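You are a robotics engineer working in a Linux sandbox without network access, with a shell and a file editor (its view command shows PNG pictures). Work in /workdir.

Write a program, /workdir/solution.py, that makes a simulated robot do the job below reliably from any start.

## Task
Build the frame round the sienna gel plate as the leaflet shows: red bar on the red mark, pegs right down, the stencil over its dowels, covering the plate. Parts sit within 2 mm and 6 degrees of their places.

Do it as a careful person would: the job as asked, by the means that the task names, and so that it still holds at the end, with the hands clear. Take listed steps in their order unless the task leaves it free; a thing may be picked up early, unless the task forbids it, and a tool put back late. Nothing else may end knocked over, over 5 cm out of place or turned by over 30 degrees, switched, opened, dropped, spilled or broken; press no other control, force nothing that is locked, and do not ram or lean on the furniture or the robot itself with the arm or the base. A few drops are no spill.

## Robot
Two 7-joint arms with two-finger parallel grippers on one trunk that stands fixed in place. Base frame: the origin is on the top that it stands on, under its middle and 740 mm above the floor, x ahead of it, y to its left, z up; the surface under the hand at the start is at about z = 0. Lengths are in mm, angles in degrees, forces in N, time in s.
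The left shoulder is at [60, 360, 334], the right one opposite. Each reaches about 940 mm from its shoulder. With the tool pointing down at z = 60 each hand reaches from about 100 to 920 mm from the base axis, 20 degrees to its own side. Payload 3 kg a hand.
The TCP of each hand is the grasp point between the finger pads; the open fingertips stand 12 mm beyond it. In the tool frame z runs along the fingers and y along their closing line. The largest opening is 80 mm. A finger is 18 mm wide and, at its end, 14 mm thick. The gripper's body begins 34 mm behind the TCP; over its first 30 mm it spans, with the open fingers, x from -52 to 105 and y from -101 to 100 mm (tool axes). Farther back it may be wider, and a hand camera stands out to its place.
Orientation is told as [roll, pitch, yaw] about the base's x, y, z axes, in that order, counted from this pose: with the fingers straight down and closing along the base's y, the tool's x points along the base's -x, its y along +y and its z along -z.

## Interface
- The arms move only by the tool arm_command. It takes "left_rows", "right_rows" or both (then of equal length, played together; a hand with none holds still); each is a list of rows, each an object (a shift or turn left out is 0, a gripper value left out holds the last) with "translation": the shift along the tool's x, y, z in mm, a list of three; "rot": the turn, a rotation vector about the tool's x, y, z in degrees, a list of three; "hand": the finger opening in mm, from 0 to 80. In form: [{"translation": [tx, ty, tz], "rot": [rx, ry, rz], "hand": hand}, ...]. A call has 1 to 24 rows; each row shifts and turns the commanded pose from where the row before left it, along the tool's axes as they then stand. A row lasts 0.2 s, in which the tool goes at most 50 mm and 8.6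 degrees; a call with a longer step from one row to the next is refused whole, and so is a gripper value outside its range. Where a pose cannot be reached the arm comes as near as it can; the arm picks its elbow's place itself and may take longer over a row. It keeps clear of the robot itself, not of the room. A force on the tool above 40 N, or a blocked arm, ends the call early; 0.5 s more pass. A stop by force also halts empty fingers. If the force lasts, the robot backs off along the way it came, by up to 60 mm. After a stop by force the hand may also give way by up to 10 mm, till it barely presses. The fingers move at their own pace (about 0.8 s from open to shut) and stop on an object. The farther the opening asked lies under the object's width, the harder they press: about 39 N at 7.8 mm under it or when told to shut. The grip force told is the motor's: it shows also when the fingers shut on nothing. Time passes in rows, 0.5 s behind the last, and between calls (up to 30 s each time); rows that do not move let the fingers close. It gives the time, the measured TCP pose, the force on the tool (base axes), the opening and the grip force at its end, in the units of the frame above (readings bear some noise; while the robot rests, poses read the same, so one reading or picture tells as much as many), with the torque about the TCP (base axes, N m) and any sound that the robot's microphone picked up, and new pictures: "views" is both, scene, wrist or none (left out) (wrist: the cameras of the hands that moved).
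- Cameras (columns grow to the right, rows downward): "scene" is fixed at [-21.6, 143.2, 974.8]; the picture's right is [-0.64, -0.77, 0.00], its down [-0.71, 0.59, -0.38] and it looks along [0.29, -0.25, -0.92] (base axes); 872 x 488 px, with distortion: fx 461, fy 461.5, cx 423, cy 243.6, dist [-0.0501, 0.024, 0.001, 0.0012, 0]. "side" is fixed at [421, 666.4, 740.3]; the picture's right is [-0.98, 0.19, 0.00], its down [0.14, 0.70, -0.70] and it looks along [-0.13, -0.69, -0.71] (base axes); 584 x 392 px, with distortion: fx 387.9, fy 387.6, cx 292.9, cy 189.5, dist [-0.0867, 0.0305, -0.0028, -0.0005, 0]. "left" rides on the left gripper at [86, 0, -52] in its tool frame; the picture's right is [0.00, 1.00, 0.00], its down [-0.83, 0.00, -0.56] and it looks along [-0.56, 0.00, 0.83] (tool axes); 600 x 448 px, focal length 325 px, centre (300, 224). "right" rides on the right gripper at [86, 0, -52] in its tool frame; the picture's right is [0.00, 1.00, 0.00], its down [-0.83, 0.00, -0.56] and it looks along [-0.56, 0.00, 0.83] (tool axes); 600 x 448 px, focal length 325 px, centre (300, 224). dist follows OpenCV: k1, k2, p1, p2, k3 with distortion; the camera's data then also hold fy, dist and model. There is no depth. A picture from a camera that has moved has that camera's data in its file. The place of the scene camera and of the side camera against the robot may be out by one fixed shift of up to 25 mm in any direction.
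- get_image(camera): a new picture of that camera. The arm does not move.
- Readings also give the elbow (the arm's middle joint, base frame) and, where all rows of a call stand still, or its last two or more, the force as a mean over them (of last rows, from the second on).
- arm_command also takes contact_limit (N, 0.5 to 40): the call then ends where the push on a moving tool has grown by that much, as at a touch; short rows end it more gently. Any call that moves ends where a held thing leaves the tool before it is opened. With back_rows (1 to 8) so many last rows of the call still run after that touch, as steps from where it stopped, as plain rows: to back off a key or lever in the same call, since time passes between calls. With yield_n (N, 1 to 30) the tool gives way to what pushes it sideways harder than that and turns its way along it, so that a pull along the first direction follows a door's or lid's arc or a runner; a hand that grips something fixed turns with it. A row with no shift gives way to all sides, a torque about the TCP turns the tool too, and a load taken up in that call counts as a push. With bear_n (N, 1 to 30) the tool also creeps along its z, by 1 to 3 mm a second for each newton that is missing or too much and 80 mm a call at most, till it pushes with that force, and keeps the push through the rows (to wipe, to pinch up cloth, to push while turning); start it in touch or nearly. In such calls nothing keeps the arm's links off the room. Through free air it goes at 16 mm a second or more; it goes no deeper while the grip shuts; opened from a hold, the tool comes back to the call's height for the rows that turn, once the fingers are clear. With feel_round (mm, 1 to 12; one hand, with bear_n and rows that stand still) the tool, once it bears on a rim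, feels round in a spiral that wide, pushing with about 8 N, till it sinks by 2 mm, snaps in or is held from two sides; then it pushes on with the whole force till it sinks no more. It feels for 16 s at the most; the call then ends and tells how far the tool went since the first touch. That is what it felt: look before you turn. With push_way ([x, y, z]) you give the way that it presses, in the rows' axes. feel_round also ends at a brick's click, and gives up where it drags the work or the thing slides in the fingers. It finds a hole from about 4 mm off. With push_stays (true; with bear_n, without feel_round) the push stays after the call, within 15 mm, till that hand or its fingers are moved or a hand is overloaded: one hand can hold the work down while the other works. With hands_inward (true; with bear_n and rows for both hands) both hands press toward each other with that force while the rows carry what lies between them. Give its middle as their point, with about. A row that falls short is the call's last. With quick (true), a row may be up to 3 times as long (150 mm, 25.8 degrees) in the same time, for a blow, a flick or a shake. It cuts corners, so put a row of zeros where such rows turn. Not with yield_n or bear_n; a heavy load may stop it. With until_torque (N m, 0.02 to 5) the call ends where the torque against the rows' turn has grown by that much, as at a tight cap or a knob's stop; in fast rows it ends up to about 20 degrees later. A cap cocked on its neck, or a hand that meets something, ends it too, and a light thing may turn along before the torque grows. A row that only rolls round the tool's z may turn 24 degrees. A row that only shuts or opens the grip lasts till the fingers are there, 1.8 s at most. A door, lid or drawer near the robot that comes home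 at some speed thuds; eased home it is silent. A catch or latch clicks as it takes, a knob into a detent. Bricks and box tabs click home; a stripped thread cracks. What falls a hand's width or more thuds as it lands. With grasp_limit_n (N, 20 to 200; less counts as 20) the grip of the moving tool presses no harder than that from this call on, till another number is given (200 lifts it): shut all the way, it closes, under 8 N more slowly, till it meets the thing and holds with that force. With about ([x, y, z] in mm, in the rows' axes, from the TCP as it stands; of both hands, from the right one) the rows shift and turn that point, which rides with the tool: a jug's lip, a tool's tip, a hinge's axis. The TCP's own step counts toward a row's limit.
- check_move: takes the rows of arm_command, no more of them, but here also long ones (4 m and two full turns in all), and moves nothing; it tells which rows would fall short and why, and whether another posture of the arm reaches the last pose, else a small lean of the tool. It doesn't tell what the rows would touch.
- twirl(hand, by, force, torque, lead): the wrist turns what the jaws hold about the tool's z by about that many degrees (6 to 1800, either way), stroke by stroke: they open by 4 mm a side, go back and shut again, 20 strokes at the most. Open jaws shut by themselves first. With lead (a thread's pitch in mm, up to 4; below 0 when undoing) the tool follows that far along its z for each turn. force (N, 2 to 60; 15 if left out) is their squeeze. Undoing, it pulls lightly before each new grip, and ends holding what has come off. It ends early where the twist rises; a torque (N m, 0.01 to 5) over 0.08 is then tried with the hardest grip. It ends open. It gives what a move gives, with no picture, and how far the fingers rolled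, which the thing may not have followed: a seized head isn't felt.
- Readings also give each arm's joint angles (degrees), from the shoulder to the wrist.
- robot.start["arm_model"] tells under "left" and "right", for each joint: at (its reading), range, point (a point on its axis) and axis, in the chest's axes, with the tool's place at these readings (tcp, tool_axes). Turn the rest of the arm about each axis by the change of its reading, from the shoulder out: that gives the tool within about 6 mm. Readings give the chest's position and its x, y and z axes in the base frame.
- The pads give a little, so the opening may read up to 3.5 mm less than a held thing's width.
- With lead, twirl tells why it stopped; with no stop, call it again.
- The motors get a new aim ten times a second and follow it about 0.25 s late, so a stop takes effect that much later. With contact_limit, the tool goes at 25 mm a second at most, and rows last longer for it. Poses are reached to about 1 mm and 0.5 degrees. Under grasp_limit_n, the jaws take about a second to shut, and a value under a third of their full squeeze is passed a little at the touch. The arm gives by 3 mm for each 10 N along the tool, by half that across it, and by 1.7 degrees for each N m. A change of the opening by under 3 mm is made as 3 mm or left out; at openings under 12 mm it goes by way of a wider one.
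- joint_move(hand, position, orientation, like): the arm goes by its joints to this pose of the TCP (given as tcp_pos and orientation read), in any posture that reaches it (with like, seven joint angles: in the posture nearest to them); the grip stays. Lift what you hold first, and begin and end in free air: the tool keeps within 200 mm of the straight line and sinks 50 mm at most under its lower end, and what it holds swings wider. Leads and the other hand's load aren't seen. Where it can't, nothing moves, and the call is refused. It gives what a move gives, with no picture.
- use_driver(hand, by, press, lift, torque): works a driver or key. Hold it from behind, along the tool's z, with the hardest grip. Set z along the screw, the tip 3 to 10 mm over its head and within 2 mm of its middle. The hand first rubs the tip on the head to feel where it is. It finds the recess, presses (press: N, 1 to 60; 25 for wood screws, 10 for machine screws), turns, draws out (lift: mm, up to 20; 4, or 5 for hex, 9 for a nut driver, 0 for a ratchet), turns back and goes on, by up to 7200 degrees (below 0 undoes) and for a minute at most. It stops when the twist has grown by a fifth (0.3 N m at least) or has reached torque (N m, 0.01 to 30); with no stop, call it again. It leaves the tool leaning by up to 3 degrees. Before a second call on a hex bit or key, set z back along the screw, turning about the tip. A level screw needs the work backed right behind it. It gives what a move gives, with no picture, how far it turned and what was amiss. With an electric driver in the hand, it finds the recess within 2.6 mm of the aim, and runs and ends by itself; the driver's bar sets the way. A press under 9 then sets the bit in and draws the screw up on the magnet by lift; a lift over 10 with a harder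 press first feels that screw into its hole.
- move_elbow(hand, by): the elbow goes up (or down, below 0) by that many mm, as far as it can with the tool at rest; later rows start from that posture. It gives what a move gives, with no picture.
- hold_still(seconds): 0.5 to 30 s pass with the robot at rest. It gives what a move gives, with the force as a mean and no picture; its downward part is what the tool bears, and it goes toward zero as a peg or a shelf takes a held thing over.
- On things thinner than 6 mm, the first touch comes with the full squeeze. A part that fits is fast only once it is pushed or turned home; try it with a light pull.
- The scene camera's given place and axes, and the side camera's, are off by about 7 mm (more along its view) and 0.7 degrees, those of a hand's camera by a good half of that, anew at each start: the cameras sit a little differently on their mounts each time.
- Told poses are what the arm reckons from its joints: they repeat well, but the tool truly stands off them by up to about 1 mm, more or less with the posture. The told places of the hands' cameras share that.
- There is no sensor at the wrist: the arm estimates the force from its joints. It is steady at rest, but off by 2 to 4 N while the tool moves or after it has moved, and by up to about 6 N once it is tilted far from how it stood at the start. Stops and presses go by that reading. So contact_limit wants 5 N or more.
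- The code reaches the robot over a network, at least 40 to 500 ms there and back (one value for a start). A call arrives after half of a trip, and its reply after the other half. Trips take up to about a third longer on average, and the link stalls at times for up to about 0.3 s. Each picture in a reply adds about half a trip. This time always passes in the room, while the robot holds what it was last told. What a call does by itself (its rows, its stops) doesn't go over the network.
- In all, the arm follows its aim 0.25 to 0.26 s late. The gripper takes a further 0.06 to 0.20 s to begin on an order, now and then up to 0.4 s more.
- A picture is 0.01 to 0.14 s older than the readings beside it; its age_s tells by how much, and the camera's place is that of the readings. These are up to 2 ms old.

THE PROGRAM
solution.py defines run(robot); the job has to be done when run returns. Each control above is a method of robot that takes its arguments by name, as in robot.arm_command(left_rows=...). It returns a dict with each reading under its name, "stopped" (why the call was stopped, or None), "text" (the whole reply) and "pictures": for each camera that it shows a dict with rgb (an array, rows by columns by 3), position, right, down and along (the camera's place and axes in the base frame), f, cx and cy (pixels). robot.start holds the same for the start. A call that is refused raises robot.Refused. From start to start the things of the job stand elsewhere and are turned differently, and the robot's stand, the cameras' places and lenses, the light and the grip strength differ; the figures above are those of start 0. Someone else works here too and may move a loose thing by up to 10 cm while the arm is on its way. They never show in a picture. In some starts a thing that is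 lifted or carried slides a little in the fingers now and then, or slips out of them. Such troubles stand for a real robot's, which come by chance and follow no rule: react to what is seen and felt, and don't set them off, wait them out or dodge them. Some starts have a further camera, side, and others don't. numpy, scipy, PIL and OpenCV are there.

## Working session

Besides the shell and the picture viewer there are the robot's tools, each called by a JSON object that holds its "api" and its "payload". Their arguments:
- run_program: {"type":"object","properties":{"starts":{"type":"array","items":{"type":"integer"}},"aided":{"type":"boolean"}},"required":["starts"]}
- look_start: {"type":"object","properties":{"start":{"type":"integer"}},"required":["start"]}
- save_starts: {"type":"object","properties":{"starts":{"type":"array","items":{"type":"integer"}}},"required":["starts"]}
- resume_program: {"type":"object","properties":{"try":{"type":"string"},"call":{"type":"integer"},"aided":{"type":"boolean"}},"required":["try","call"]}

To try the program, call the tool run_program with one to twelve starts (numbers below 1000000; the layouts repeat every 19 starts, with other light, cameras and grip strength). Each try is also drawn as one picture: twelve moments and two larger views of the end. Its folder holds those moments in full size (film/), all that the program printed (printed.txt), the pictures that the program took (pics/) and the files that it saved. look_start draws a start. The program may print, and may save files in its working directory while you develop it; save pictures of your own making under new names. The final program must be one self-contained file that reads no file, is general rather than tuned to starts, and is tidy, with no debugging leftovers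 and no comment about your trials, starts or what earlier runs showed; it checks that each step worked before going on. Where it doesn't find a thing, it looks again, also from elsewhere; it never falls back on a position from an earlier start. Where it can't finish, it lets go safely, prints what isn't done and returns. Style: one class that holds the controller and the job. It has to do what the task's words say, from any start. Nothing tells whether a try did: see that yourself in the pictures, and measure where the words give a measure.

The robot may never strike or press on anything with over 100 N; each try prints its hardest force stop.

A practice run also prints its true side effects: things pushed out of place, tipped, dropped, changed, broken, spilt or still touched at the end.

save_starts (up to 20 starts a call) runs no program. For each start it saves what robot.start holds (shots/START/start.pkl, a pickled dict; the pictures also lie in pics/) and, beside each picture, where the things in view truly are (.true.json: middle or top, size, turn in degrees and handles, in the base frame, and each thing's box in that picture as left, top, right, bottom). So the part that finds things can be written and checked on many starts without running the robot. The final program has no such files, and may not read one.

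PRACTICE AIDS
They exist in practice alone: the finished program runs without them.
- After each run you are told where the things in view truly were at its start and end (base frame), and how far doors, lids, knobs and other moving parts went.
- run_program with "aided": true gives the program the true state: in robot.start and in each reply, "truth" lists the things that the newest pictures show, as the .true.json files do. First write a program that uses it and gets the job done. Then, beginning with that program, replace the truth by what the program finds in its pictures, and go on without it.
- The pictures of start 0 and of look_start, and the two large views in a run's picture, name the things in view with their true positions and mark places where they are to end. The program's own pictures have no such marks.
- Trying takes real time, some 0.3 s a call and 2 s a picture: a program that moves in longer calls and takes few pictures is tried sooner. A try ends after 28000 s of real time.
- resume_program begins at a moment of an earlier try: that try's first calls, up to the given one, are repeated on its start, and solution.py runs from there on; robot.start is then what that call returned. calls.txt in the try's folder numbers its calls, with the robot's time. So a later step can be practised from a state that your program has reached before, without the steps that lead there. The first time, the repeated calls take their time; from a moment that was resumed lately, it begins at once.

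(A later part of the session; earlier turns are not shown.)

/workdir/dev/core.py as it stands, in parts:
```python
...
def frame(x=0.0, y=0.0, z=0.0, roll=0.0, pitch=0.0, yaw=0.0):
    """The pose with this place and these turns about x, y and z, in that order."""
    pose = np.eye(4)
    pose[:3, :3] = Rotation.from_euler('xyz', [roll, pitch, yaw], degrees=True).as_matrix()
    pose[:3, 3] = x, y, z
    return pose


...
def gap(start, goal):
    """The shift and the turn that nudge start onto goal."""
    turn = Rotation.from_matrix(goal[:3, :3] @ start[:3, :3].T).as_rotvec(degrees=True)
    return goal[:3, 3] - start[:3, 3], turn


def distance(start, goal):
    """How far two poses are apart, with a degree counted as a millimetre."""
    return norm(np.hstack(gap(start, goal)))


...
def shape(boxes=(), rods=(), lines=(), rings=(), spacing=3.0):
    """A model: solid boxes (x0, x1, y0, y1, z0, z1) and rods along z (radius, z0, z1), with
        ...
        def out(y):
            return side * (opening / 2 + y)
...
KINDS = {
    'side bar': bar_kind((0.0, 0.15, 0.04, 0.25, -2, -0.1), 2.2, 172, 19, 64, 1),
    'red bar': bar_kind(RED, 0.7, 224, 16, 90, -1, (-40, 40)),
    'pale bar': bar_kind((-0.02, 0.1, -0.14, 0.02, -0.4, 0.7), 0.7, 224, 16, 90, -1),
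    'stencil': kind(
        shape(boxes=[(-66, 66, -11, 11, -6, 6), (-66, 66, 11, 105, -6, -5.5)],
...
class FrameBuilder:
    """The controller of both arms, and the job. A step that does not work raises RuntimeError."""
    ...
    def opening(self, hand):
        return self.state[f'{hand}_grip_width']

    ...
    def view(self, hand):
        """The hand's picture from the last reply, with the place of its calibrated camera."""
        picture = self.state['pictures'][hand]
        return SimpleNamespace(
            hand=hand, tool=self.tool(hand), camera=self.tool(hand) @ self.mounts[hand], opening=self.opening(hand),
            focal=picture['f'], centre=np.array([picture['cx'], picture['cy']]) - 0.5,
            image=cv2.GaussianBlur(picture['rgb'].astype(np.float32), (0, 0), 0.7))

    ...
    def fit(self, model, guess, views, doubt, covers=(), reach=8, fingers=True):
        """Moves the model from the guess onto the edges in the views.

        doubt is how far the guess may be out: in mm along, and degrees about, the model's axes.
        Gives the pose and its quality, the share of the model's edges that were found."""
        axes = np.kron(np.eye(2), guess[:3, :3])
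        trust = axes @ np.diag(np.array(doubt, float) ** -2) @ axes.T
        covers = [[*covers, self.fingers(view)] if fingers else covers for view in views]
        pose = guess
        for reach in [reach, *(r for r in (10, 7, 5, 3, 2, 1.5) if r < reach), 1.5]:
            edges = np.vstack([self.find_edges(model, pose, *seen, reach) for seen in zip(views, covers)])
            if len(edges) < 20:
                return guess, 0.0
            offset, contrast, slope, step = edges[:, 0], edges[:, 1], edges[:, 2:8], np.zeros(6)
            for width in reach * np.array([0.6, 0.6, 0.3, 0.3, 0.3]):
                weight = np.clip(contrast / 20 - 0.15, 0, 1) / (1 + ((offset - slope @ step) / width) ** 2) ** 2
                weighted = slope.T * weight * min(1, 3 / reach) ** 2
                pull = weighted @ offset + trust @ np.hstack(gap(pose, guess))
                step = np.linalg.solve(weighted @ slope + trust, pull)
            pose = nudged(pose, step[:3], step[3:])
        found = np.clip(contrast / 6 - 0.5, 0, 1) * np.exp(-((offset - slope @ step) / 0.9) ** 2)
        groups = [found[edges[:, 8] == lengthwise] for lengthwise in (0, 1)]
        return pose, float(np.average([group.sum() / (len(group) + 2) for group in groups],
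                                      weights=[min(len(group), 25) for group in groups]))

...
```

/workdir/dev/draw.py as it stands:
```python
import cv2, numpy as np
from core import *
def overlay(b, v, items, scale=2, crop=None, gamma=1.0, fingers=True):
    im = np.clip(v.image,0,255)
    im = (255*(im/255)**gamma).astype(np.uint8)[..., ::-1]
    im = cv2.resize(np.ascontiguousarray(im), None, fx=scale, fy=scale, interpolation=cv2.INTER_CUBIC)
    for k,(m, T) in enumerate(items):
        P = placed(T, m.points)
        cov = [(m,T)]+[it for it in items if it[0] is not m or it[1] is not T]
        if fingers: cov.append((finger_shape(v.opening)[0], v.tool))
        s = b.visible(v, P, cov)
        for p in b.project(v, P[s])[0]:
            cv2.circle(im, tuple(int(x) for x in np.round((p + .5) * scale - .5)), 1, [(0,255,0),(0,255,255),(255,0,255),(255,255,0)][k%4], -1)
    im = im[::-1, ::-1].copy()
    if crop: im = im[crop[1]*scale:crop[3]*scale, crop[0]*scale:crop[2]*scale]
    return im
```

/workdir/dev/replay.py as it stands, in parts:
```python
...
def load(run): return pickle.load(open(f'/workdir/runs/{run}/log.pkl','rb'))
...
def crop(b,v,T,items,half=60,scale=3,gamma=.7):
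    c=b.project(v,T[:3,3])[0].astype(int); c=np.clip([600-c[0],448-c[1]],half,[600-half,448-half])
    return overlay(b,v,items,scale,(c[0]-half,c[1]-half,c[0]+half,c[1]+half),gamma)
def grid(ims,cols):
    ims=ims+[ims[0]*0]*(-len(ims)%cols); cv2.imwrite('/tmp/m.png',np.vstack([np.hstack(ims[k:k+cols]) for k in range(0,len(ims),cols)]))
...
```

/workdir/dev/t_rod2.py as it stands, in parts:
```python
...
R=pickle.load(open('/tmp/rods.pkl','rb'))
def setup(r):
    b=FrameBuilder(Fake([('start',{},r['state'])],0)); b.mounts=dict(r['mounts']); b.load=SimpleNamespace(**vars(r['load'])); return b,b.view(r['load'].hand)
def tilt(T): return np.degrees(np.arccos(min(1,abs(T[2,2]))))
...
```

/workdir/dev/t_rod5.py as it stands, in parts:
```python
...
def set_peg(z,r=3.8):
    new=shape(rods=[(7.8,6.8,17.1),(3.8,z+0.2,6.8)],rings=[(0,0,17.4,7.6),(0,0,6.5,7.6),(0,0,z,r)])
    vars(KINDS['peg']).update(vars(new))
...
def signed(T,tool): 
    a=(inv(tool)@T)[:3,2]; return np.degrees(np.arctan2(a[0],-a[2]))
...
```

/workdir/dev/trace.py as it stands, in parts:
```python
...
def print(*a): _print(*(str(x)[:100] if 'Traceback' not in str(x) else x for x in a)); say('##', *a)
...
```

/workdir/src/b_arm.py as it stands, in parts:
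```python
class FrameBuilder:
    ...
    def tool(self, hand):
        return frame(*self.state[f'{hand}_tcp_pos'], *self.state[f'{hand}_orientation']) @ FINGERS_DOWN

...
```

```bash
cd /workdir/dev && cat > t_rod6.py <<'EOF'
from t_rod5 import *
set_peg(-16.0)
ims=[]
for k in map(int,sys.argv[1:]):
    r=R[k]; b,v=setup(r); m=KINDS[b.load.kind]; e=v.tool@b.load.pose; t=r['truth']
    F=[b.fit(m,v.tool@frame(x,0,z,pitch=p)@b.load.pose,[v],(1,.5,1.5,2.5,2.5,1),reach=6) for x in(-6,-3,0,3,6) for z in (-3,0,3,6) for p in (-12,-6,0,6,12)]
    F.sort(key=lambda f:-f[1]); print(k,r['run'],r['i'],'true tilt',t['tilt'],'exp %.1f'%tilt(e),'true-exp (tool)',(t['centre']-e[:3,3])@v.tool[:3,:3],'w',v.opening)
    shown=[]
    for p,q in F:
        if all(distance(p,o)>2.5 for o in shown) and len(shown)<4:
            shown.append(p); print('    q%.2f tilt %.1f dpitch %.1f'%(q,tilt(p),signed(p,v.tool)-signed(e,v.tool)),'shift',(p[:3,3]-e[:3,3])@v.tool[:3,:3])
    ims+=[crop(b,v,e,[(m,F[0][0])],55,3,.8)]
grid(ims,4)
EOF
time python t_rod6.py 136 44 62 155 158 160 41 56 58 59 161 163
```

```text
136 042_start51 129 true tilt 8 exp 0.0 true-exp (tool) [-2.79  0.5   1.17] w 14.7
    q0.72 tilt 9.2 dpitch 9.1 shift [ 1.98  0.59 -2.81]
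    q0.63 tilt 6.5 dpitch 6.3 shift [-2.03  0.75  1.34]
    q0.63 tilt 9.2 dpitch 8.9 shift [-1.16  0.64  0.48]
    q0.62 tilt 1.6 dpitch 0.8 shift [0.21 0.59 0.5 ]
44 031_start33 679 true tilt 11 exp 0.4 true-exp (tool) [-1.21  0.68 -5.74] w 14.7
    q0.78 tilt 11.1 dpitch -10.7 shift [-1.79  0.12 -5.36]
    q0.67 tilt 8.4 dpitch -8.1 shift [-3.78  0.14 -4.25]
    q0.61 tilt 0.4 dpitch 0.6 shift [-0.16  0.13 -4.61]
    q0.58 tilt 10.7 dpitch 11.0 shift [ 1.35  0.09 -3.45]
62 039_start38 129 true tilt 1 exp 0.3 true-exp (tool) [-1.81  0.4   0.83] w 14.6
    q0.64 tilt 3.3 dpitch 3.5 shift [ 4.    0.23 -3.59]
    q0.62 tilt 1.0 dpitch 1.2 shift [ 3.1   0.25 -3.08]
    q0.60 tilt 6.5 dpitch 6.6 shift [ 3.9   0.23 -2.29]
    q0.58 tilt 1.0 dpitch 0.9 shift [-2.83 -0.09  1.89]
155 042_start54 153 true tilt 7 exp 0.1 true-exp (tool) [-1.1  -0.93  0.86] w 14.4
    q0.65 tilt 6.0 dpitch 5.0 shift [-2.88 -0.82  2.14]
    q0.60 tilt 7.9 dpitch 7.4 shift [-0.04 -0.89 -0.35]
    q0.59 tilt 10.0 dpitch 9.6 shift [ 1.26 -0.85 -1.7 ]
    q0.51 tilt 2.8 dpitch 1.1 shift [-6.47 -0.95  5.79]
158 042_start54 288 true tilt 1 exp 0.2 true-exp (tool) [-0.42 -0.14 -0.05] w 14.4
    q0.75 tilt 2.1 dpitch -1.9 shift [ 4.41 -0.28 -2.11]
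    q0.72 tilt 2.4 dpitch -2.1 shift [ 2.03  0.02 -0.29]
    q0.62 tilt 4.7 dpitch -4.5 shift [-1.34 -0.14  1.74]
    q0.59 tilt 3.3 dpitch -2.9 shift [-4.01  0.15  2.83]
160 042_start54 359 true tilt 33 exp 45.4 true-exp (tool) [-4.07 -0.19  1.22] w 6.4
    q0.58 tilt 33.3 dpitch 12.1 shift [ 4.58  0.18 -4.94]
    q0.40 tilt 51.1 dpitch -5.7 shift [ 4.31  0.2  -1.78]
    q0.37 tilt 56.9 dpitch -11.5 shift [ 5.19  0.22 -1.08]
    q0.32 tilt 39.4 dpitch 6.0 shift [ 4.84  0.02 -4.18]
41 031_start33 609 true tilt 35 exp 45.1 true-exp (tool) [-0.45  0.18  0.33] w 6.3
    q0.55 tilt 34.3 dpitch 10.7 shift [-0.5   0.01  1.25]
    q0.53 tilt 32.4 dpitch 12.7 shift [ 1.88 -0.02  0.49]
    q0.52 tilt 34.7 dpitch 10.4 shift [ 5.49 -0.03 -1.7 ]
    q0.51 tilt 31.3 dpitch 13.8 shift [-3.72  0.04  3.41]
56 032_start35 392 true tilt 36 exp 45.2 true-exp (tool) [-1.32 -0.52  1.4 ] w 6.6
    q0.57 tilt 32.3 dpitch 12.9 shift [-4.08 -0.06  3.47]
    q0.46 tilt 32.7 dpitch 12.4 shift [-7.03  0.2  -2.26]
    q0.39 tilt 51.1 dpitch -5.9 shift [ 7.01  0.18 -1.75]
    q0.38 tilt 57.0 dpitch -11.8 shift [ 7.8   0.2  -0.77]
58 036_start33 25 true tilt 35 exp 45.2 true-exp (tool) [1.27 0.91 0.52] w 6.5
    q0.57 tilt 34.6 dpitch 10.7 shift [-0.74  0.08  1.23]
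    q0.53 tilt 32.2 dpitch 13.0 shift [-4.42  0.06  3.36]
    q0.44 tilt 41.3 dpitch 3.9 shift [ 6.62  0.08 -3.43]
    q0.43 tilt 34.2 dpitch 11.0 shift [-6.91 -0.    4.05]
59 036_start33 41 true tilt 10 exp 0.1 true-exp (tool) [ 8.1  -0.01 -6.1 ] w 14.7
    q0.66 tilt 13.0 dpitch -12.9 shift [ 7.29 -0.06 -4.77]
    q0.64 tilt 9.5 dpitch -9.4 shift [ 7.9  -0.09 -5.27]
    q0.62 tilt 13.7 dpitch -13.6 shift [ 4.34  0.11 -1.29]
    q0.61 tilt 6.1 dpitch -6.0 shift [ 5.2   0.06 -3.64]
161 042_start54 401 true tilt 42 exp 44.7 true-exp (tool) [-0.22 -0.31 -0.41] w 6.4
    q0.43 tilt 49.1 dpitch -4.4 shift [ 6.18  0.08 -3.16]
    q0.32 tilt 31.6 dpitch 13.1 shift [ 4.51 -0.05  0.31]
    q0.31 tilt 43.1 dpitch 1.6 shift [ 0.81 -0.18  6.29]
    q0.30 tilt 45.1 dpitch -0.4 shift [ 4.42 -0.05  4.13]
163 042_start54 452 true tilt 43 exp 44.9 true-exp (tool) [0.69 0.   0.49] w 6.8
    q0.72 tilt 33.7 dpitch 11.2 shift [-6.14  0.11  4.75]
    q0.60 tilt 35.8 dpitch 9.1 shift [-4.55 -0.11  3.75]
    q0.53 tilt 37.9 dpitch 7.0 shift [-0.77  0.01  1.59]
    q0.53 tilt 40.4 dpitch 4.5 shift [ 2.79 -0.06 -0.56]
real	0m5.817s
user	0m5.896s
sys	0m0.152s
```

View /tmp/m.png

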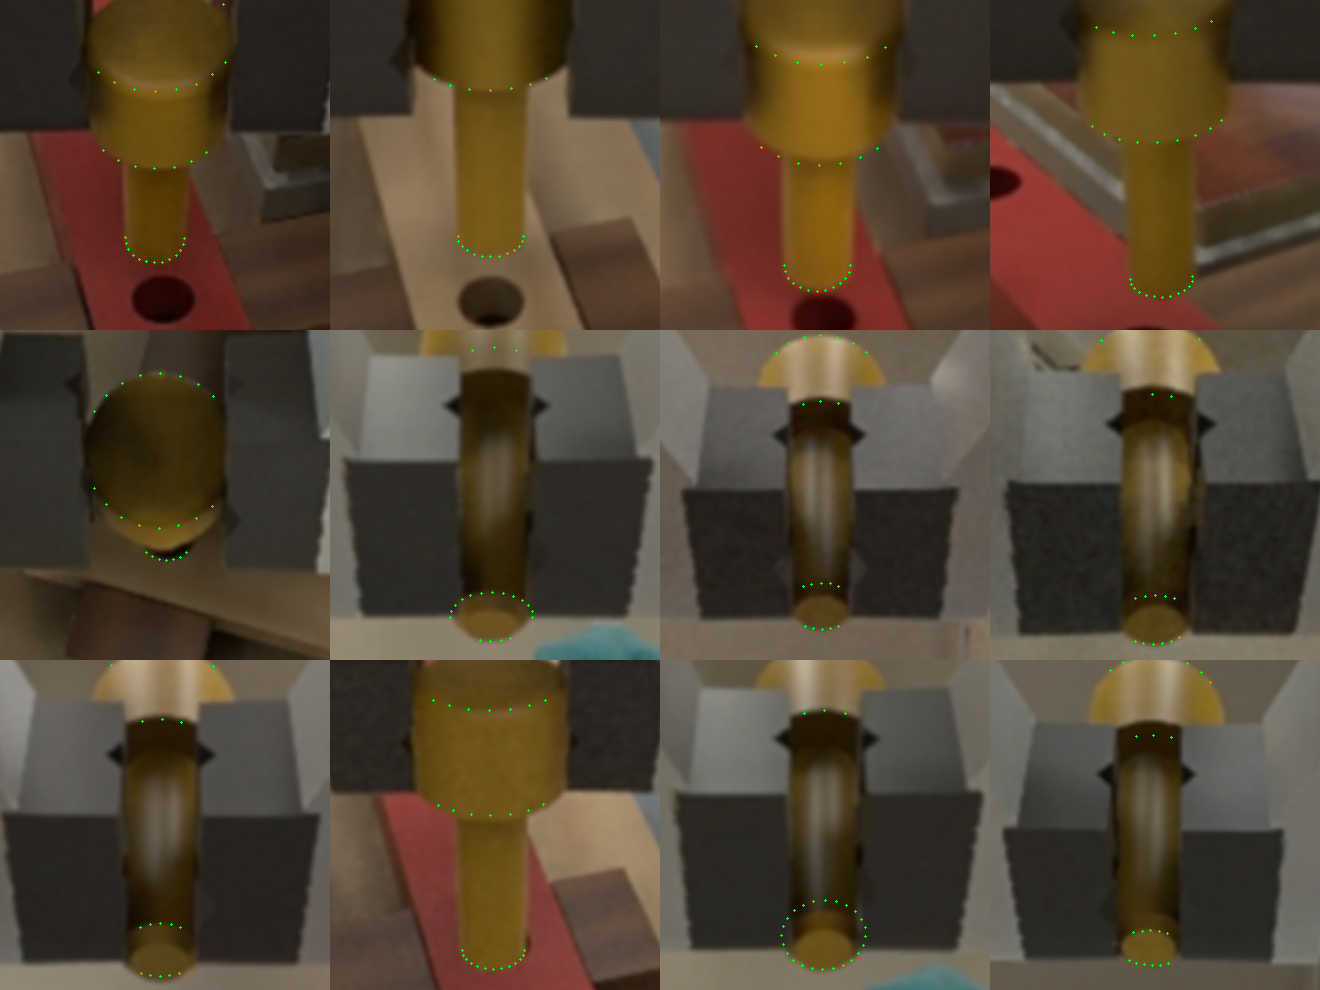

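```bash
cd /workdir/dev && sed -i 's/if len(edges) < 20:/if len(edges) < (12 if model.rods else 20):/' core.py && cat > t_rod7.py <<'EOF'
from t_rod2 import *
from t_rod5 import signed
def set_peg(z,rings=()):
    new=shape(rods=[(7.8,6.8,17.1),(3.8,z+0.2,6.8)],rings=[(0,0,17.4,7.6),(0,0,6.5,7.6),(0,0,z,3.8),*rings])
    vars(KINDS['peg']).update(vars(new))
def variant(turn,near,pen=0.035,cap=.15,xy=.5):
    def fit_load(self, view):
        model, expected = KINDS[self.load.kind], view.tool @ self.load.pose
        doubt = (xy, xy, 1.5, turn, turn, 1)
        fits = [self.fit(model, view.tool @ frame(x, 0, z, pitch=pitch) @ self.load.pose, [view], doubt, reach=6) for x, z, pitch in near]
        pose, quality = max(fits, key=lambda fit: fit[1] - min(cap, pen * distance(expected, fit[0])))
        self.q=quality
        if quality < 0.25 or self.opening(view.hand) < 4: raise RuntimeError('x')
        self.load.pose = inv(view.tool) @ pose
        return model, pose
    FrameBuilder.fit_load=fit_load
def table(kind):
    D=[];out=[]
    for k,r in enumerate(R):
        if r['load'].kind!=kind: continue
        b,v=setup(r); t=r['truth']; tt=min(t['tilt'],180-t['tilt']); e=v.tool@b.load.pose
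        try: p=b.fit_load(v)[1]
        except RuntimeError: out.append('%d:RAISED(%d)'%(k,tt)); continue
        err=norm((p[:3,3]-t['centre']))-norm(e[:3,3]-t['centre'])
        if (tt<=3 or tt==45) and abs(tilt(p)-tt)<2.5 and err<1.5: D.append((tt,tilt(p),signed(p,v.tool)-signed(e,v.tool),b.q))
        else: out.append('%d:%d/%.0f(%.1f)%s'%(k,tt,tilt(p),norm(p[:3,3]-t['centre']),'*'*int(abs(tilt(p)-tt)>2.5)))
    D=np.array(D); print(' n',len(D),'rms %.2f'%np.sqrt(((D[:,0]-D[:,1])**2).mean()),'signed mean %.2f sd %.2f'%(D[:,2].mean(),D[:,2].std()),'q',np.percentile(D[:,3],[0,5,50]),'max tilt est %.1f'%D[D[:,0]<4,1].max()); print('   ',' '.join(out))
if __name__=='__main__':
    base=[(0,0,0),(0,3,0),(0,6,0),(4,0,0),(-4,0,0)]
    A=base+[(0,1,p) for p in (-12,-8,-4,4,8,12)]
    B=[(0,z,p) for z in (0,3,6) for p in (-12,-8,-4,0,4,8,12)]+[(4,0,0),(-4,0,0)]
    for name,near,turn,pen,cap,rings in (('A',A,1.5,.035,.15,()),('A',A,1.5,.02,.15,()),('A',A,1.5,.012,.2,()),('B',B,1.5,.012,.2,()),('A',A,2.5,.012,.2,()),('A',A,1.5,.012,.2,[(0,0,-17.2,2.8)])):
        set_peg(-16.0,rings); variant(turn,near,pen,cap); print(name,turn,pen,cap,rings); table('peg')
EOF
time python t_rod7.py
```

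```text
A 1.5 0.035 0.15 ()
 n 111 rms 0.52 signed mean -0.00 sd 0.56 q [0.37 0.59 0.72] max tilt est 2.5
    21:43/44(0.6) 41:35/45(5.7)* 42:40/40(0.7) 43:35/37(2.3) 44:11/0(5.5)* 56:36/38(3.0) 58:35/36(1.1) 59:10/13(6.4)* 60:10/11(0.2) 63:5/0(4.3)* 136:8/12(1.8)* 137:4/1(2.1)* 155:7/4(0.6)* 159:11/0(3.5)* 160:33/34(3.7) 161:42/43(0.9) 163:43/44(0.6)
A 1.5 0.02 0.15 ()
 n 111 rms 0.54 signed mean 0.01 sd 0.72 q [0.45 0.6  0.73] max tilt est 4.1
    21:43/44(0.6) 41:35/45(5.7)* 42:40/40(0.7) 43:35/37(2.3) 44:11/0(5.5)* 56:36/38(3.0) 58:35/36(1.1) 59:10/13(6.4)* 60:10/11(0.2) 63:5/0(4.3)* 136:8/1(3.0)* 137:4/1(2.1)* 155:7/4(0.6)* 159:11/0(3.5)* 160:33/34(3.7) 161:42/43(0.9) 163:43/44(0.6)
A 1.5 0.012 0.2 ()
 n 111 rms 0.54 signed mean -0.02 sd 0.73 q [0.45 0.6  0.73] max tilt est 4.1
    21:43/44(0.6) 41:35/45(5.7)* 42:40/40(0.7) 43:35/37(2.3) 44:11/1(5.8)* 56:36/38(3.0) 58:35/36(1.1) 59:10/1(8.9)* 60:10/11(0.2) 63:5/0(4.3)* 136:8/1(3.0)* 137:4/1(2.1)* 155:7/4(0.6)* 159:11/0(3.5)* 160:33/34(3.7) 161:42/43(0.9) 163:43/44(0.6)
B 1.5 0.012 0.2 ()
 n 111 rms 0.54 signed mean -0.02 sd 0.72 q [0.46 0.6  0.73] max tilt est 3.9
    21:43/44(0.6) 41:35/41(1.9)* 42:40/40(1.5) 43:35/37(3.5) 44:11/1(5.8)* 56:36/36(0.9) 58:35/41(2.3)* 59:10/1(8.9)* 60:10/11(0.2) 63:5/0(4.3)* 136:8/8(0.6) 137:4/1(2.1)* 155:7/5(0.5) 159:11/0(3.5)* 160:33/36(4.7)* 161:42/43(0.9) 163:43/44(0.6)
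A 2.5 0.012 0.2 ()
 n 111 rms 0.55 signed mean -0.08 sd 0.81 q [0.45 0.62 0.74] max tilt est 3.8
    21:43/43(0.5) 41:35/37(1.9) 42:40/39(0.9) 43:35/37(2.3) 44:11/1(5.8)* 56:36/38(3.0) 58:35/36(1.0) 59:10/2(8.6)* 60:10/5(2.7)* 63:5/5(2.9) 136:8/2(3.0)* 137:4/2(3.8) 155:7/7(2.2) 159:11/0(3.5)* 160:33/34(3.7) 161:42/43(0.8) 163:43/44(0.6)
A 1.5 0.012 0.2 [(0, 0, -17.2, 2.8)]
 n 111 rms 0.52 signed mean -0.03 sd 0.76 q [0.48 0.62 0.74] max tilt est 4.1
    21:43/43(0.5) 41:35/45(4.0)* 42:40/40(0.6) 43:35/37(2.3) 44:11/1(5.8)* 56:36/37(2.9) 58:35/45(2.8)* 59:10/1(8.9)* 60:10/10(1.1) 63:5/5(2.9) 136:8/2(3.0)* 137:4/1(2.1)* 155:7/5(0.7) 159:11/0(3.5)* 160:33/34(3.5) 161:42/43(0.9) 163:43/43(0.5)
real	1m3.227s
user	1m3.224s
sys	0m0.176s
```

```bash
cd /workdir/dev && cat > t_rod8.py <<'EOF'
from t_rod7 import *
C=[(0,z,p) for z in (0,3,6,-3,-6) for p in (-12,-8,-4,0,4,8,12)]+[(4,0,0),(-4,0,0)]
opts=[(1.5,.012,.2,(),.5),(2.5,.012,.15,(),.5),(2.5,.012,.15,[(0,0,-17.2,2.8)],.5),(2,.01,.12,[(0,0,-17.2,2.8)],.8)]
for turn,pen,cap,rings,xy in opts[int(sys.argv[1])::2]:
    set_peg(-16.0,rings); variant(turn,C,pen,cap,xy); print(turn,pen,cap,rings,xy); table('peg'); table('dowel')
EOF
(python t_rod8.py 0 > /tmp/a.txt &  python t_rod8.py 1 > /tmp/b.txt; wait); cat /tmp/a.txt /tmp/b.txt
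```

```text
1.5 0.012 0.2 () 0.5
 n 111 rms 0.56 signed mean -0.03 sd 0.72 q [0.46 0.6  0.73] max tilt est 3.9
    21:43/44(0.6) 41:35/41(1.9)* 42:40/40(1.5) 43:35/37(3.5) 44:11/0(1.6)* 56:36/36(0.9) 58:35/41(2.3)* 59:10/1(8.9)* 60:10/11(0.2) 63:5/0(4.3)* 136:8/8(0.6) 137:4/1(2.1)* 155:7/5(0.5) 159:11/0(3.5)* 160:33/36(4.7)* 161:42/43(0.9) 163:43/44(0.6)
 n 56 rms 0.51 signed mean -0.08 sd 0.49 q [0.65 0.66 0.77] max tilt est 1.7
    97:0/3(2.6)*
2.5 0.012 0.15 [(0, 0, -17.2, 2.8)] 0.5
 n 109 rms 0.51 signed mean -0.03 sd 0.72 q [0.57 0.63 0.75] max tilt est 4.0
    21:43/43(0.8) 41:35/35(0.6) 42:40/40(1.3) 43:35/35(0.6) 44:11/4(1.7)* 56:36/36(0.7) 58:35/39(5.2)* 59:10/2(8.6)* 60:10/11(0.3) 63:5/6(1.1) 136:8/7(0.6) 137:4/4(0.6) 155:7/7(2.0) 158:1/2(2.8) 159:11/1(3.5)* 160:33/33(1.5) 161:42/43(1.0) 163:43/43(0.5) 170:1/4(2.6)*
 n 57 rms 0.53 signed mean -0.10 sd 0.47 q [0.66 0.67 0.78] max tilt est 1.9
    
2.5 0.012 0.15 () 0.5
 n 110 rms 0.52 signed mean -0.05 sd 0.78 q [0.47 0.62 0.74] max tilt est 3.6
    21:43/43(0.5) 41:35/40(1.9)* 42:40/40(1.4) 43:35/38(3.5)* 44:11/4(1.7)* 56:36/36(1.3) 58:35/35(1.8) 59:10/3(7.7)* 60:10/11(0.3) 63:5/1(4.2)* 136:8/2(3.0)* 137:4/4(0.6) 155:7/6(1.2) 158:1/2(2.8) 159:11/1(3.5)* 160:33/36(4.5)* 161:42/43(1.1) 163:43/43(0.8)
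 n 57 rms 0.53 signed mean -0.10 sd 0.47 q [0.66 0.67 0.78] max tilt est 1.9
    
2 0.01 0.12 [(0, 0, -17.2, 2.8)] 0.8
 n 110 rms 0.51 signed mean -0.07 sd 0.66 q [0.56 0.62 0.75] max tilt est 3.9
    21:43/43(0.5) 41:35/35(0.8) 42:40/40(1.1) 43:35/35(0.6) 44:11/3(2.2)* 56:36/36(0.8) 58:35/35(1.8) 59:10/13(6.1)* 60:10/11(0.2) 63:5/5(3.0) 136:8/7(0.5) 137:4/4(0.7) 155:7/6(1.6) 159:11/3(4.3)* 160:33/33(1.8) 161:42/43(0.9) 163:43/43(0.5) 170:1/6(2.9)*
 n 57 rms 0.56 signed mean -0.11 sd 0.56 q [0.57 0.67 0.77] max tilt est 2.4
    
```

```bash
cd /workdir/dev && sed -i 's/^set_peg(-16.0)/import t_rod7; t_rod7.set_peg(-16.0,[(0,0,-17.2,2.8)])/; s/for x in(-6,-3,0,3,6) for z in (-3,0,3,6) for p in (-12,-6,0,6,12)/for x in(0,) for z in (-6,-3,0,3,6) for p in range(-12,13,4)/; s/(1,.5,1.5,2.5,2.5,1)/(.5,.5,1.5,2.5,2.5,1)/' t_rod6.py && python t_rod6.py 170 44 158 159 59 175 97 63; grep -n "28[0-9] \|29[0-9] " ../runs/042_start56/trace.txt | grep -v note_parts | cut -c1-200 | head
```

```text
170 042_start56 287 true tilt 1 exp 0.1 true-exp (tool) [ 5.36 -0.43 -2.47] w 14.5
    q0.56 tilt 12.2 dpitch -12.3 shift [ 4.33 -0.1  -6.18]
    q0.55 tilt 4.3 dpitch -4.4 shift [ 2.76  0.04 -2.65]
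    q0.50 tilt 2.0 dpitch -2.1 shift [ 1.31  0.28 -0.76]
    q0.47 tilt 8.7 dpitch -8.8 shift [ 3.28 -0.03 -4.35]
44 031_start33 679 true tilt 11 exp 0.4 true-exp (tool) [-1.21  0.68 -5.74] w 14.7
    q0.71 tilt 4.4 dpitch -4.1 shift [ 0.2   0.09 -6.48]
    q0.58 tilt 2.6 dpitch 2.9 shift [-1.51  0.13 -2.64]
    q0.55 tilt 9.0 dpitch -8.7 shift [1.78 0.02 3.41]
    q0.53 tilt 8.6 dpitch 8.8 shift [-3.1   0.13  0.8 ]
158 042_start54 288 true tilt 1 exp 0.2 true-exp (tool) [-0.42 -0.14 -0.05] w 14.4
    q0.75 tilt 2.3 dpitch -2.1 shift [ 2.34 -0.06 -0.46]
    q0.70 tilt 0.2 dpitch 0.4 shift [0.25 0.05 0.19]
    q0.66 tilt 10.2 dpitch 10.4 shift [-1.93 -0.07 -2.13]
    q0.65 tilt 5.5 dpitch 5.7 shift [-1.35  0.03 -0.57]
159 042_start54 290 true tilt 11 exp 0.4 true-exp (tool) [2.98 0.39 2.07] w 14.4
    q0.72 tilt 0.6 dpitch 0.4 shift [ 0.93  0.03 -0.8 ]
    q0.61 tilt 9.9 dpitch 9.8 shift [-1.6  -0.13 -2.4 ]
    q0.61 tilt 5.7 dpitch 5.7 shift [ 0.07 -0.03 -2.07]
    q0.55 tilt 4.6 dpitch -4.7 shift [ 2.08 -0.07  0.18]
59 036_start33 41 true tilt 10 exp 0.1 true-exp (tool) [ 8.1  -0.01 -6.1 ] w 14.7
    q0.66 tilt 13.5 dpitch -13.4 shift [ 4.32  0.11 -1.28]
    q0.59 tilt 7.5 dpitch -7.4 shift [2.84 0.18 1.86]
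    q0.55 tilt 4.9 dpitch -4.8 shift [1.72 0.17 3.77]
    q0.55 tilt 11.7 dpitch -11.6 shift [3.2  0.22 0.02]
175 042_start56 441 true tilt 1 exp 0.3 true-exp (tool) [ 1.11  2.3  -1.62] w 11.0
    q0.70 tilt 0.3 dpitch -0.5 shift [ 0.91  0.01 -0.97]
    q0.52 tilt 3.1 dpitch -3.3 shift [ 0.42  0.17 -1.17]
    q0.47 tilt 5.3 dpitch -5.6 shift [ 1.22 -0.02 -2.33]
    q0.43 tilt 7.3 dpitch -7.6 shift [ 2.12  0.02 -0.11]
97 039_start43 282 true tilt 0 exp 0.2 true-exp (tool) [ 2.97  0.95 -1.24] w 11.2
    q0.66 tilt 1.9 dpitch -2.0 shift [ 1.72 -0.11 -0.8 ]
    q0.54 tilt 7.2 dpitch -7.3 shift [ 1.23 -0.11 -1.44]
    q0.51 tilt 10.3 dpitch -10.5 shift [ 2.09 -0.28 -3.  ]
    q0.47 tilt 4.4 dpitch -2.6 shift [ 0.83 -0.11  5.76]
63 039_start38 131 true tilt 5 exp 0.5 true-exp (tool) [-3.91  0.29  1.84] w 14.6
    q0.61 tilt 5.9 dpitch 5.9 shift [-2.88  0.27  1.5 ]
    q0.54 tilt 2.5 dpitch -2.4 shift [ 1.09  0.2  -4.48]
    q0.54 tilt 4.3 dpitch 4.3 shift [-1.17  0.24 -0.67]
    q0.53 tilt 2.9 dpitch -2.9 shift [ 1.32  0.18 -0.37]
75: 281  541s look_again: peg (240.8 -318.9 27.5|z 0.00 -0.00 1.00|x0) q0.44 ERR[-4.2 -1.9 -2.5] t0/0 !!
76: 282  543s grasp: left w14.5 f39 held (-2.1 0.0 20.5|z 0.00 0.00 -1.00|x15)
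77: 283  544s ways_round: [386.2 -138.9]
78: 287  551s fit_load: peg held (-2.2 0.4 19.2|z 0.00 -0.00 -1.00|x15) w14.5 ERR[-5.0 -2.2 -1.2] t0/1 !!
79: 287  551s fit: track_base base q0.77 [-0.6 -2.6 3.2 -0.1 -0.2 -0.2]
80: 289  554s fit_load: peg held (1.7 0.0 17.2|z 0.00 -0.00 -1.00|x15) w14.5 ERR[-0.6 -0.2 0.4] t0/1
81: 291  557s fit_load: peg held (1.8 -0.1 17.1|z 0.00 0.00 -1.00|x15) w14.5 ERR[-1.4 -0.3 0.5] t0/1
```

View /tmp/m.png

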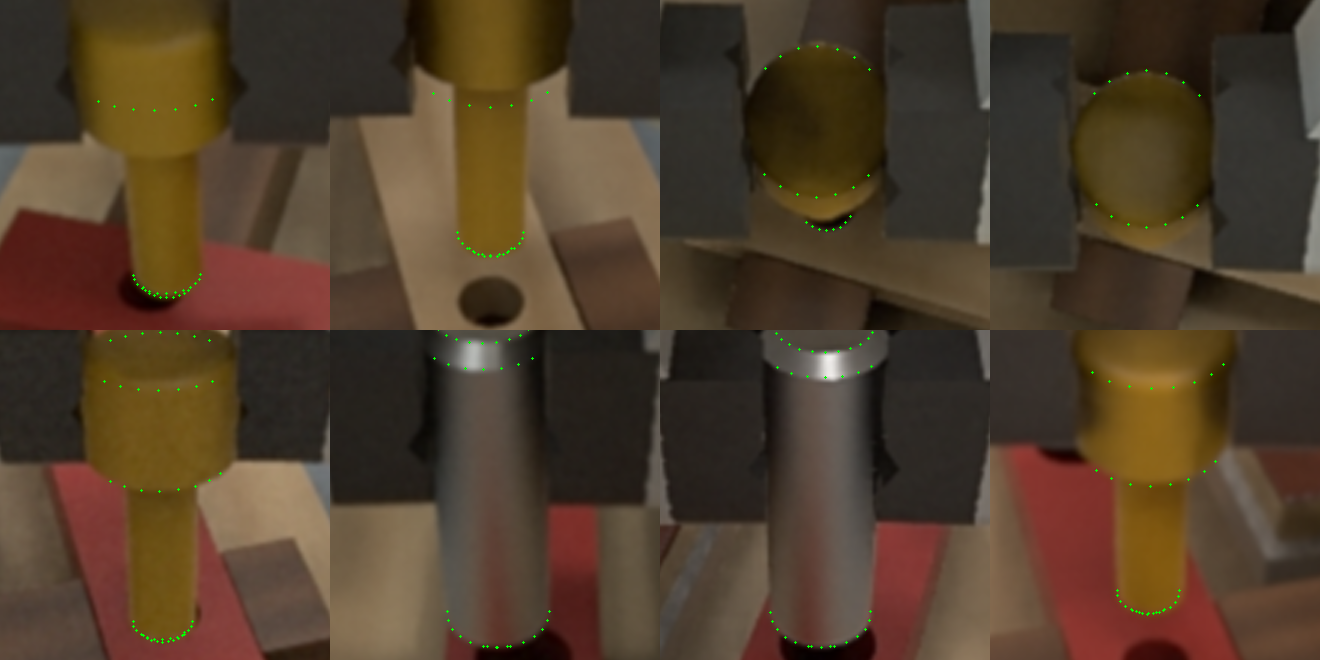

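```bash
cd /workdir/dev && cat > t_rod8.py <<'EOF'
from t_rod7 import *
def set_peg(end,rings):
    new=shape(rods=[(7.8,6.8,17.1),(3.8,end,6.8)],rings=[(0,0,17.4,7.6),(0,0,6.5,7.6),*rings])
    vars(KINDS['peg']).update(vars(new))
C=[(0,z,p) for z in (0,3,6,-3,-6) for p in (-12,-8,-4,0,4,8,12)]+[(4,0,0),(-4,0,0)]
D=[(x,z,p) for x in (0,-4,4) for z in (0,3,6,-3) for p in (-12,-6,0,6,12)]
opts=[('C',2.5,.012,.15,-15.5,[(0,0,-17.0,2.8)],.5),('C',2.5,.012,.15,-15.5,[(0,0,-16.6,3.2)],.5),('D',2.5,.012,.15,-15.5,[(0,0,-17.0,2.8)],.7),('D',2.5,.012,.15,-15.5,[(0,0,-16.6,3.2)],.7)]
for g,turn,pen,cap,end,rings,xy in opts[int(sys.argv[1])::2]:
    set_peg(end,rings); variant(turn,globals()[g],pen,cap,xy); print(g,turn,pen,cap,rings,xy); table('peg')
EOF
(python t_rod8.py 0 > /tmp/a.txt &  python t_rod8.py 1 > /tmp/b.txt; wait); cat /tmp/a.txt /tmp/b.txt
```

```text
C 2.5 0.012 0.15 [(0, 0, -17.0, 2.8)] 0.5
 n 108 rms 0.62 signed mean -0.35 sd 0.94 q [0.47 0.62 0.72] max tilt est 4.0
    15:0/1(1.9) 21:43/43(0.4) 39:1/2(2.6) 41:35/35(0.7) 42:40/40(1.3) 43:35/35(0.7) 44:11/4(3.0)* 56:36/36(0.7) 58:35/34(1.7) 59:10/13(6.1)* 60:10/11(0.2) 63:5/1(4.2)* 75:0/4(4.0)* 136:8/7(0.7) 137:4/1(2.1)* 155:7/6(2.0) 159:11/1(3.5)* 160:33/32(1.5) 161:42/42(0.9) 163:43/43(0.5)
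D 2.5 0.012 0.15 [(0, 0, -17.0, 2.8)] 0.7
 n 106 rms 0.62 signed mean -0.48 sd 0.76 q [0.57 0.64 0.72] max tilt est 2.8
    15:0/1(2.0) 21:43/43(0.5) 41:35/35(0.7) 42:40/40(1.2) 43:35/35(0.7) 44:11/9(0.9) 56:36/36(0.7) 58:35/35(0.9) 59:10/11(0.8) 60:10/11(0.8) 62:1/1(7.4) 63:5/1(4.2)* 76:1/4(0.8)* 87:1/4(1.9)* 106:1/2(8.2) 136:8/2(3.1)* 137:4/1(2.1)* 155:7/6(2.0) 159:11/4(4.5)* 160:33/32(1.7) 161:42/42(0.9) 163:43/43(0.5)
C 2.5 0.012 0.15 [(0, 0, -16.6, 3.2)] 0.5
 n 109 rms 0.61 signed mean -0.30 sd 0.84 q [0.47 0.61 0.72] max tilt est 4.1
    21:43/40(2.7)* 39:1/1(2.6) 41:35/32(3.5)* 42:40/40(1.4) 43:35/38(3.5)* 44:11/4(3.0)* 56:36/33(2.4)* 58:35/31(4.9)* 59:10/13(6.1)* 60:10/11(0.3) 63:5/1(4.2)* 87:1/1(2.9) 136:8/7(0.7) 137:4/1(2.1)* 155:7/6(1.2) 159:11/1(3.5)* 160:33/45(4.6)* 161:42/57(3.4)* 163:43/40(2.8)*
D 2.5 0.012 0.15 [(0, 0, -16.6, 3.2)] 0.7
 n 109 rms 0.58 signed mean -0.45 sd 0.67 q [0.58 0.63 0.72] max tilt est 2.7
    21:43/39(4.1)* 41:35/31(5.1)* 42:40/34(6.1)* 43:35/31(4.5)* 44:11/9(0.9) 56:36/32(4.1)* 58:35/31(4.7)* 59:10/11(0.8) 60:10/11(0.2) 62:1/1(7.4) 63:5/1(4.1)* 106:1/2(8.2) 136:8/2(3.1)* 137:4/1(2.1)* 155:7/6(1.9) 159:11/4(4.5)* 160:33/44(9.3)* 161:42/57(3.4)* 163:43/39(4.4)*
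```

```bash
cd /workdir/dev && cat > t_rod9.py <<'EOF'
from t_rod7 import *
def set_peg(end,rings):
    new=shape(rods=[(7.8,6.8,17.1),(3.8,end,6.8)],rings=[(0,0,17.4,7.6),(0,0,6.5,7.6),*rings])
    vars(KINDS['peg']).update(vars(new))
set_peg(-15.5,[(0,0,-17.2,2.8)])
D=[(x,z,p) for x in (0,-4,4) for z in (0,3,6,-3) for p in (-12,-8,-4,0,4,8,12)]
out=[]
for k,r in list(enumerate(R))[int(sys.argv[1])::2]:
    b,v=setup(r); m=KINDS[b.load.kind]
    F=[b.fit(m,v.tool@frame(x,0,z,pitch=p)@b.load.pose,[v],(.6,.6,1.5,2,2,1),reach=6) for x,z,p in D]
    out.append((k,r['load'].kind,v.tool,b.load.pose,r['truth'],F))
pickle.dump((D,out),open('/tmp/fits%s.pkl'%sys.argv[1],'wb'))
EOF
(python t_rod9.py 0 & python t_rod9.py 1; wait); cat > t_rod10.py <<'EOF'
from replay import *
def tilt(T): return np.degrees(np.arccos(min(1,abs(T[2,2]))))
D,A=pickle.load(open('/tmp/fits0.pkl','rb')); A=sorted(A+pickle.load(open('/tmp/fits1.pkl','rb'))[1],key=lambda a:a[0])
def run(name,sub,a,c,cap):
    out=[];E=[]
    for k,kind,tool,held,t,F in A:
        def merit(f):
            s,r=gap(frame(),inv(tool)@f[0]@inv(held)); return f[1]-min(cap,a*norm(s)+c*norm(r))
        p,q=max((f for f,d in zip(F,D) if sub(d)),key=merit); tt=min(t['tilt'],180-t['tilt']); e=tool@held
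        err=norm(p[:3,3]-t['centre']); e0=norm(e[:3,3]-t['centre'])
        if q<.25: out.append('%d:RAISED'%k)
        elif abs(tilt(p)-tt)>2.5 or err>max(2.8,0) : out.append('%d:%d/%.0f(%.1f)'%(k,tt,tilt(p),err))
        else: E.append((tilt(p)-tt,err))
    E=np.array(E); print(name,a,c,cap,'n',len(E),'rms',np.sqrt((E**2).mean(0)),'\n    ',' '.join(out))
for name,sub in (('all',lambda d:True),('C',lambda d:d[0]==0 or d[1:]==(0,0))):
    for a,c,cap in ((.03,.008,.25),(.02,.008,.25),(.02,.005,.25),(.03,.012,.2),(.04,.008,.2)): run(name,sub,a,c,cap)
EOF
python t_rod10.py
```

```text
all 0.03 0.008 0.25 n 178 rms [0.52 1.08] 
     44:11/0(5.2) 59:10/13(6.1) 63:5/3(5.6) 75:0/4(4.0) 106:1/1(3.0) 137:4/1(2.1) 159:11/0(3.5)
all 0.02 0.008 0.25 n 178 rms [0.53 1.04] 
     44:11/4(7.5) 59:10/13(6.1) 63:5/3(5.6) 75:0/4(4.0) 106:1/2(8.3) 137:4/1(2.1) 159:11/6(5.2)
all 0.02 0.005 0.25 n 178 rms [0.55 1.05] 
     44:11/4(7.5) 59:10/13(6.1) 63:5/3(5.6) 75:0/4(4.0) 106:1/2(8.3) 137:4/1(2.1) 159:11/6(5.2)
all 0.03 0.012 0.2 n 179 rms [0.5  1.09] 
     44:11/0(5.2) 63:5/3(5.6) 75:0/4(4.0) 106:1/1(3.0) 137:4/1(2.1) 159:11/0(3.5)
all 0.04 0.008 0.2 n 177 rms [0.53 1.09] 
     44:11/0(5.2) 59:10/13(6.1) 63:5/3(5.6) 75:0/4(4.0) 106:1/1(3.0) 137:4/1(2.1) 159:11/0(3.5) 171:1/12(1.9)
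C 0.03 0.008 0.25 n 177 rms [0.55 1.1 ] 
     44:11/0(5.2) 59:10/13(6.1) 63:5/3(5.6) 75:0/4(4.0) 106:1/1(3.0) 137:4/1(2.1) 159:11/0(3.5) 170:1/2(4.5)
C 0.02 0.008 0.25 n 177 rms [0.55 1.09] 
     44:11/4(7.5) 59:10/13(6.1) 63:5/3(5.6) 75:0/4(4.0) 106:1/1(3.0) 137:4/1(2.1) 159:11/0(3.5) 170:1/2(4.5)
C 0.02 0.005 0.25 n 177 rms [0.57 1.09] 
     44:11/4(7.5) 59:10/13(6.1) 63:5/3(5.6) 75:0/4(4.0) 106:1/1(3.0) 137:4/1(2.1) 159:11/0(3.5) 170:1/2(4.5)
C 0.03 0.012 0.2 n 177 rms [0.53 1.1 ] 
     44:11/0(5.2) 59:10/13(6.1) 63:5/3(5.6) 75:0/4(4.0) 106:1/1(3.0) 137:4/1(2.1) 159:11/0(3.5) 170:1/2(4.5)
C 0.04 0.008 0.2 n 176 rms [0.56 1.09] 
     44:11/0(5.2) 59:10/13(6.1) 63:5/3(5.6) 75:0/4(4.0) 106:1/1(3.0) 137:4/1(2.1) 159:11/0(3.5) 170:1/2(4.5) 171:1/12(1.9)
```

```bash
cd /workdir/dev && cat >> t_rod10.py <<'EOF'
import t_rod2
from t_rod5 import signed
new=shape(rods=[(7.8,6.8,17.1),(3.8,-15.5,6.8)],rings=[(0,0,17.4,7.6),(0,0,6.5,7.6),(0,0,-17.2,2.8)]); ims=[]
for k in (75,106,62,137):
    _,kind,tool,held,t,F=A[k]; e=tool@held; b,v=t_rod2.setup(t_rod2.R[k])
    def merit(f):
        s,r=gap(frame(),inv(tool)@f[0]@inv(held)); return f[1]-min(.2,.03*norm(s)+.012*norm(r))
    F=sorted(F,key=merit,reverse=True); print(k,t['tilt'],'true-exp',(t['centre']-e[:3,3])@tool[:3,:3],'held',held[:3,3]); shown=[]
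    for p,q in F:
        if all(distance(p,o)>1.5 for o in shown) and len(shown)<4:
            shown.append(p); print('    q%.2f m%.2f dpitch %.1f'%(q,merit((p,q)),signed(p,tool)-signed(e,tool)),'shift',(p[:3,3]-e[:3,3])@tool[:3,:3])
    ims+=[crop(b,v,e@frame(z=5),[(new,x)],65,3,.8) for x in (e,shown[0])]
grid(ims,4)
EOF
python t_rod10.py | tail -20
```

```text
75 0 true-exp [-2.39 -0.06  1.2 ] held [ 0.    0.   20.21]
    q0.65 m0.59 dpitch -4.1 shift [ 1.34  0.17 -0.31]
    q0.63 m0.58 dpitch -1.4 shift [-0.37  0.06  0.56]
    q0.59 m0.52 dpitch 3.1 shift [-1.47  0.11  0.91]
    q0.64 m0.50 dpitch 1.7 shift [-3.81  0.07  2.31]
106 1 true-exp [-2.51 -0.4   1.  ] held [ 1.25  0.   20.5 ]
    q0.58 m0.55 dpitch 0.8 shift [-0.07  0.35 -0.66]
    q0.64 m0.51 dpitch -0.4 shift [-3.62  0.13  2.38]
    q0.58 m0.50 dpitch -4.7 shift [ 1.33  0.27 -0.81]
    q0.55 m0.50 dpitch 1.1 shift [-1.25  0.15  0.53]
62 1 true-exp [-1.81  0.4   0.83] held [ 0.81  0.   20.76]
    q0.55 m0.54 dpitch 0.4 shift [-0.13  0.01  0.34]
    q0.57 m0.50 dpitch -5.1 shift [ 1.47  0.18 -0.4 ]
    q0.58 m0.47 dpitch -7.5 shift [ 2.84  0.21 -0.97]
    q0.64 m0.46 dpitch 0.9 shift [ 3.94  0.28 -3.8 ]
137 4 true-exp [ 1.81  0.47 -0.84] held [-3.18  0.34 22.36]
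    q0.72 m0.70 dpitch -0.5 shift [-0.   -0.07  0.11]
    q0.62 m0.55 dpitch -4.3 shift [ 1.58  0.03 -0.38]
    q0.57 m0.51 dpitch 2.8 shift [-1.36 -0.1   0.62]
    q0.65 m0.50 dpitch -9.4 shift [ 3.24  0.13 -0.85]
```

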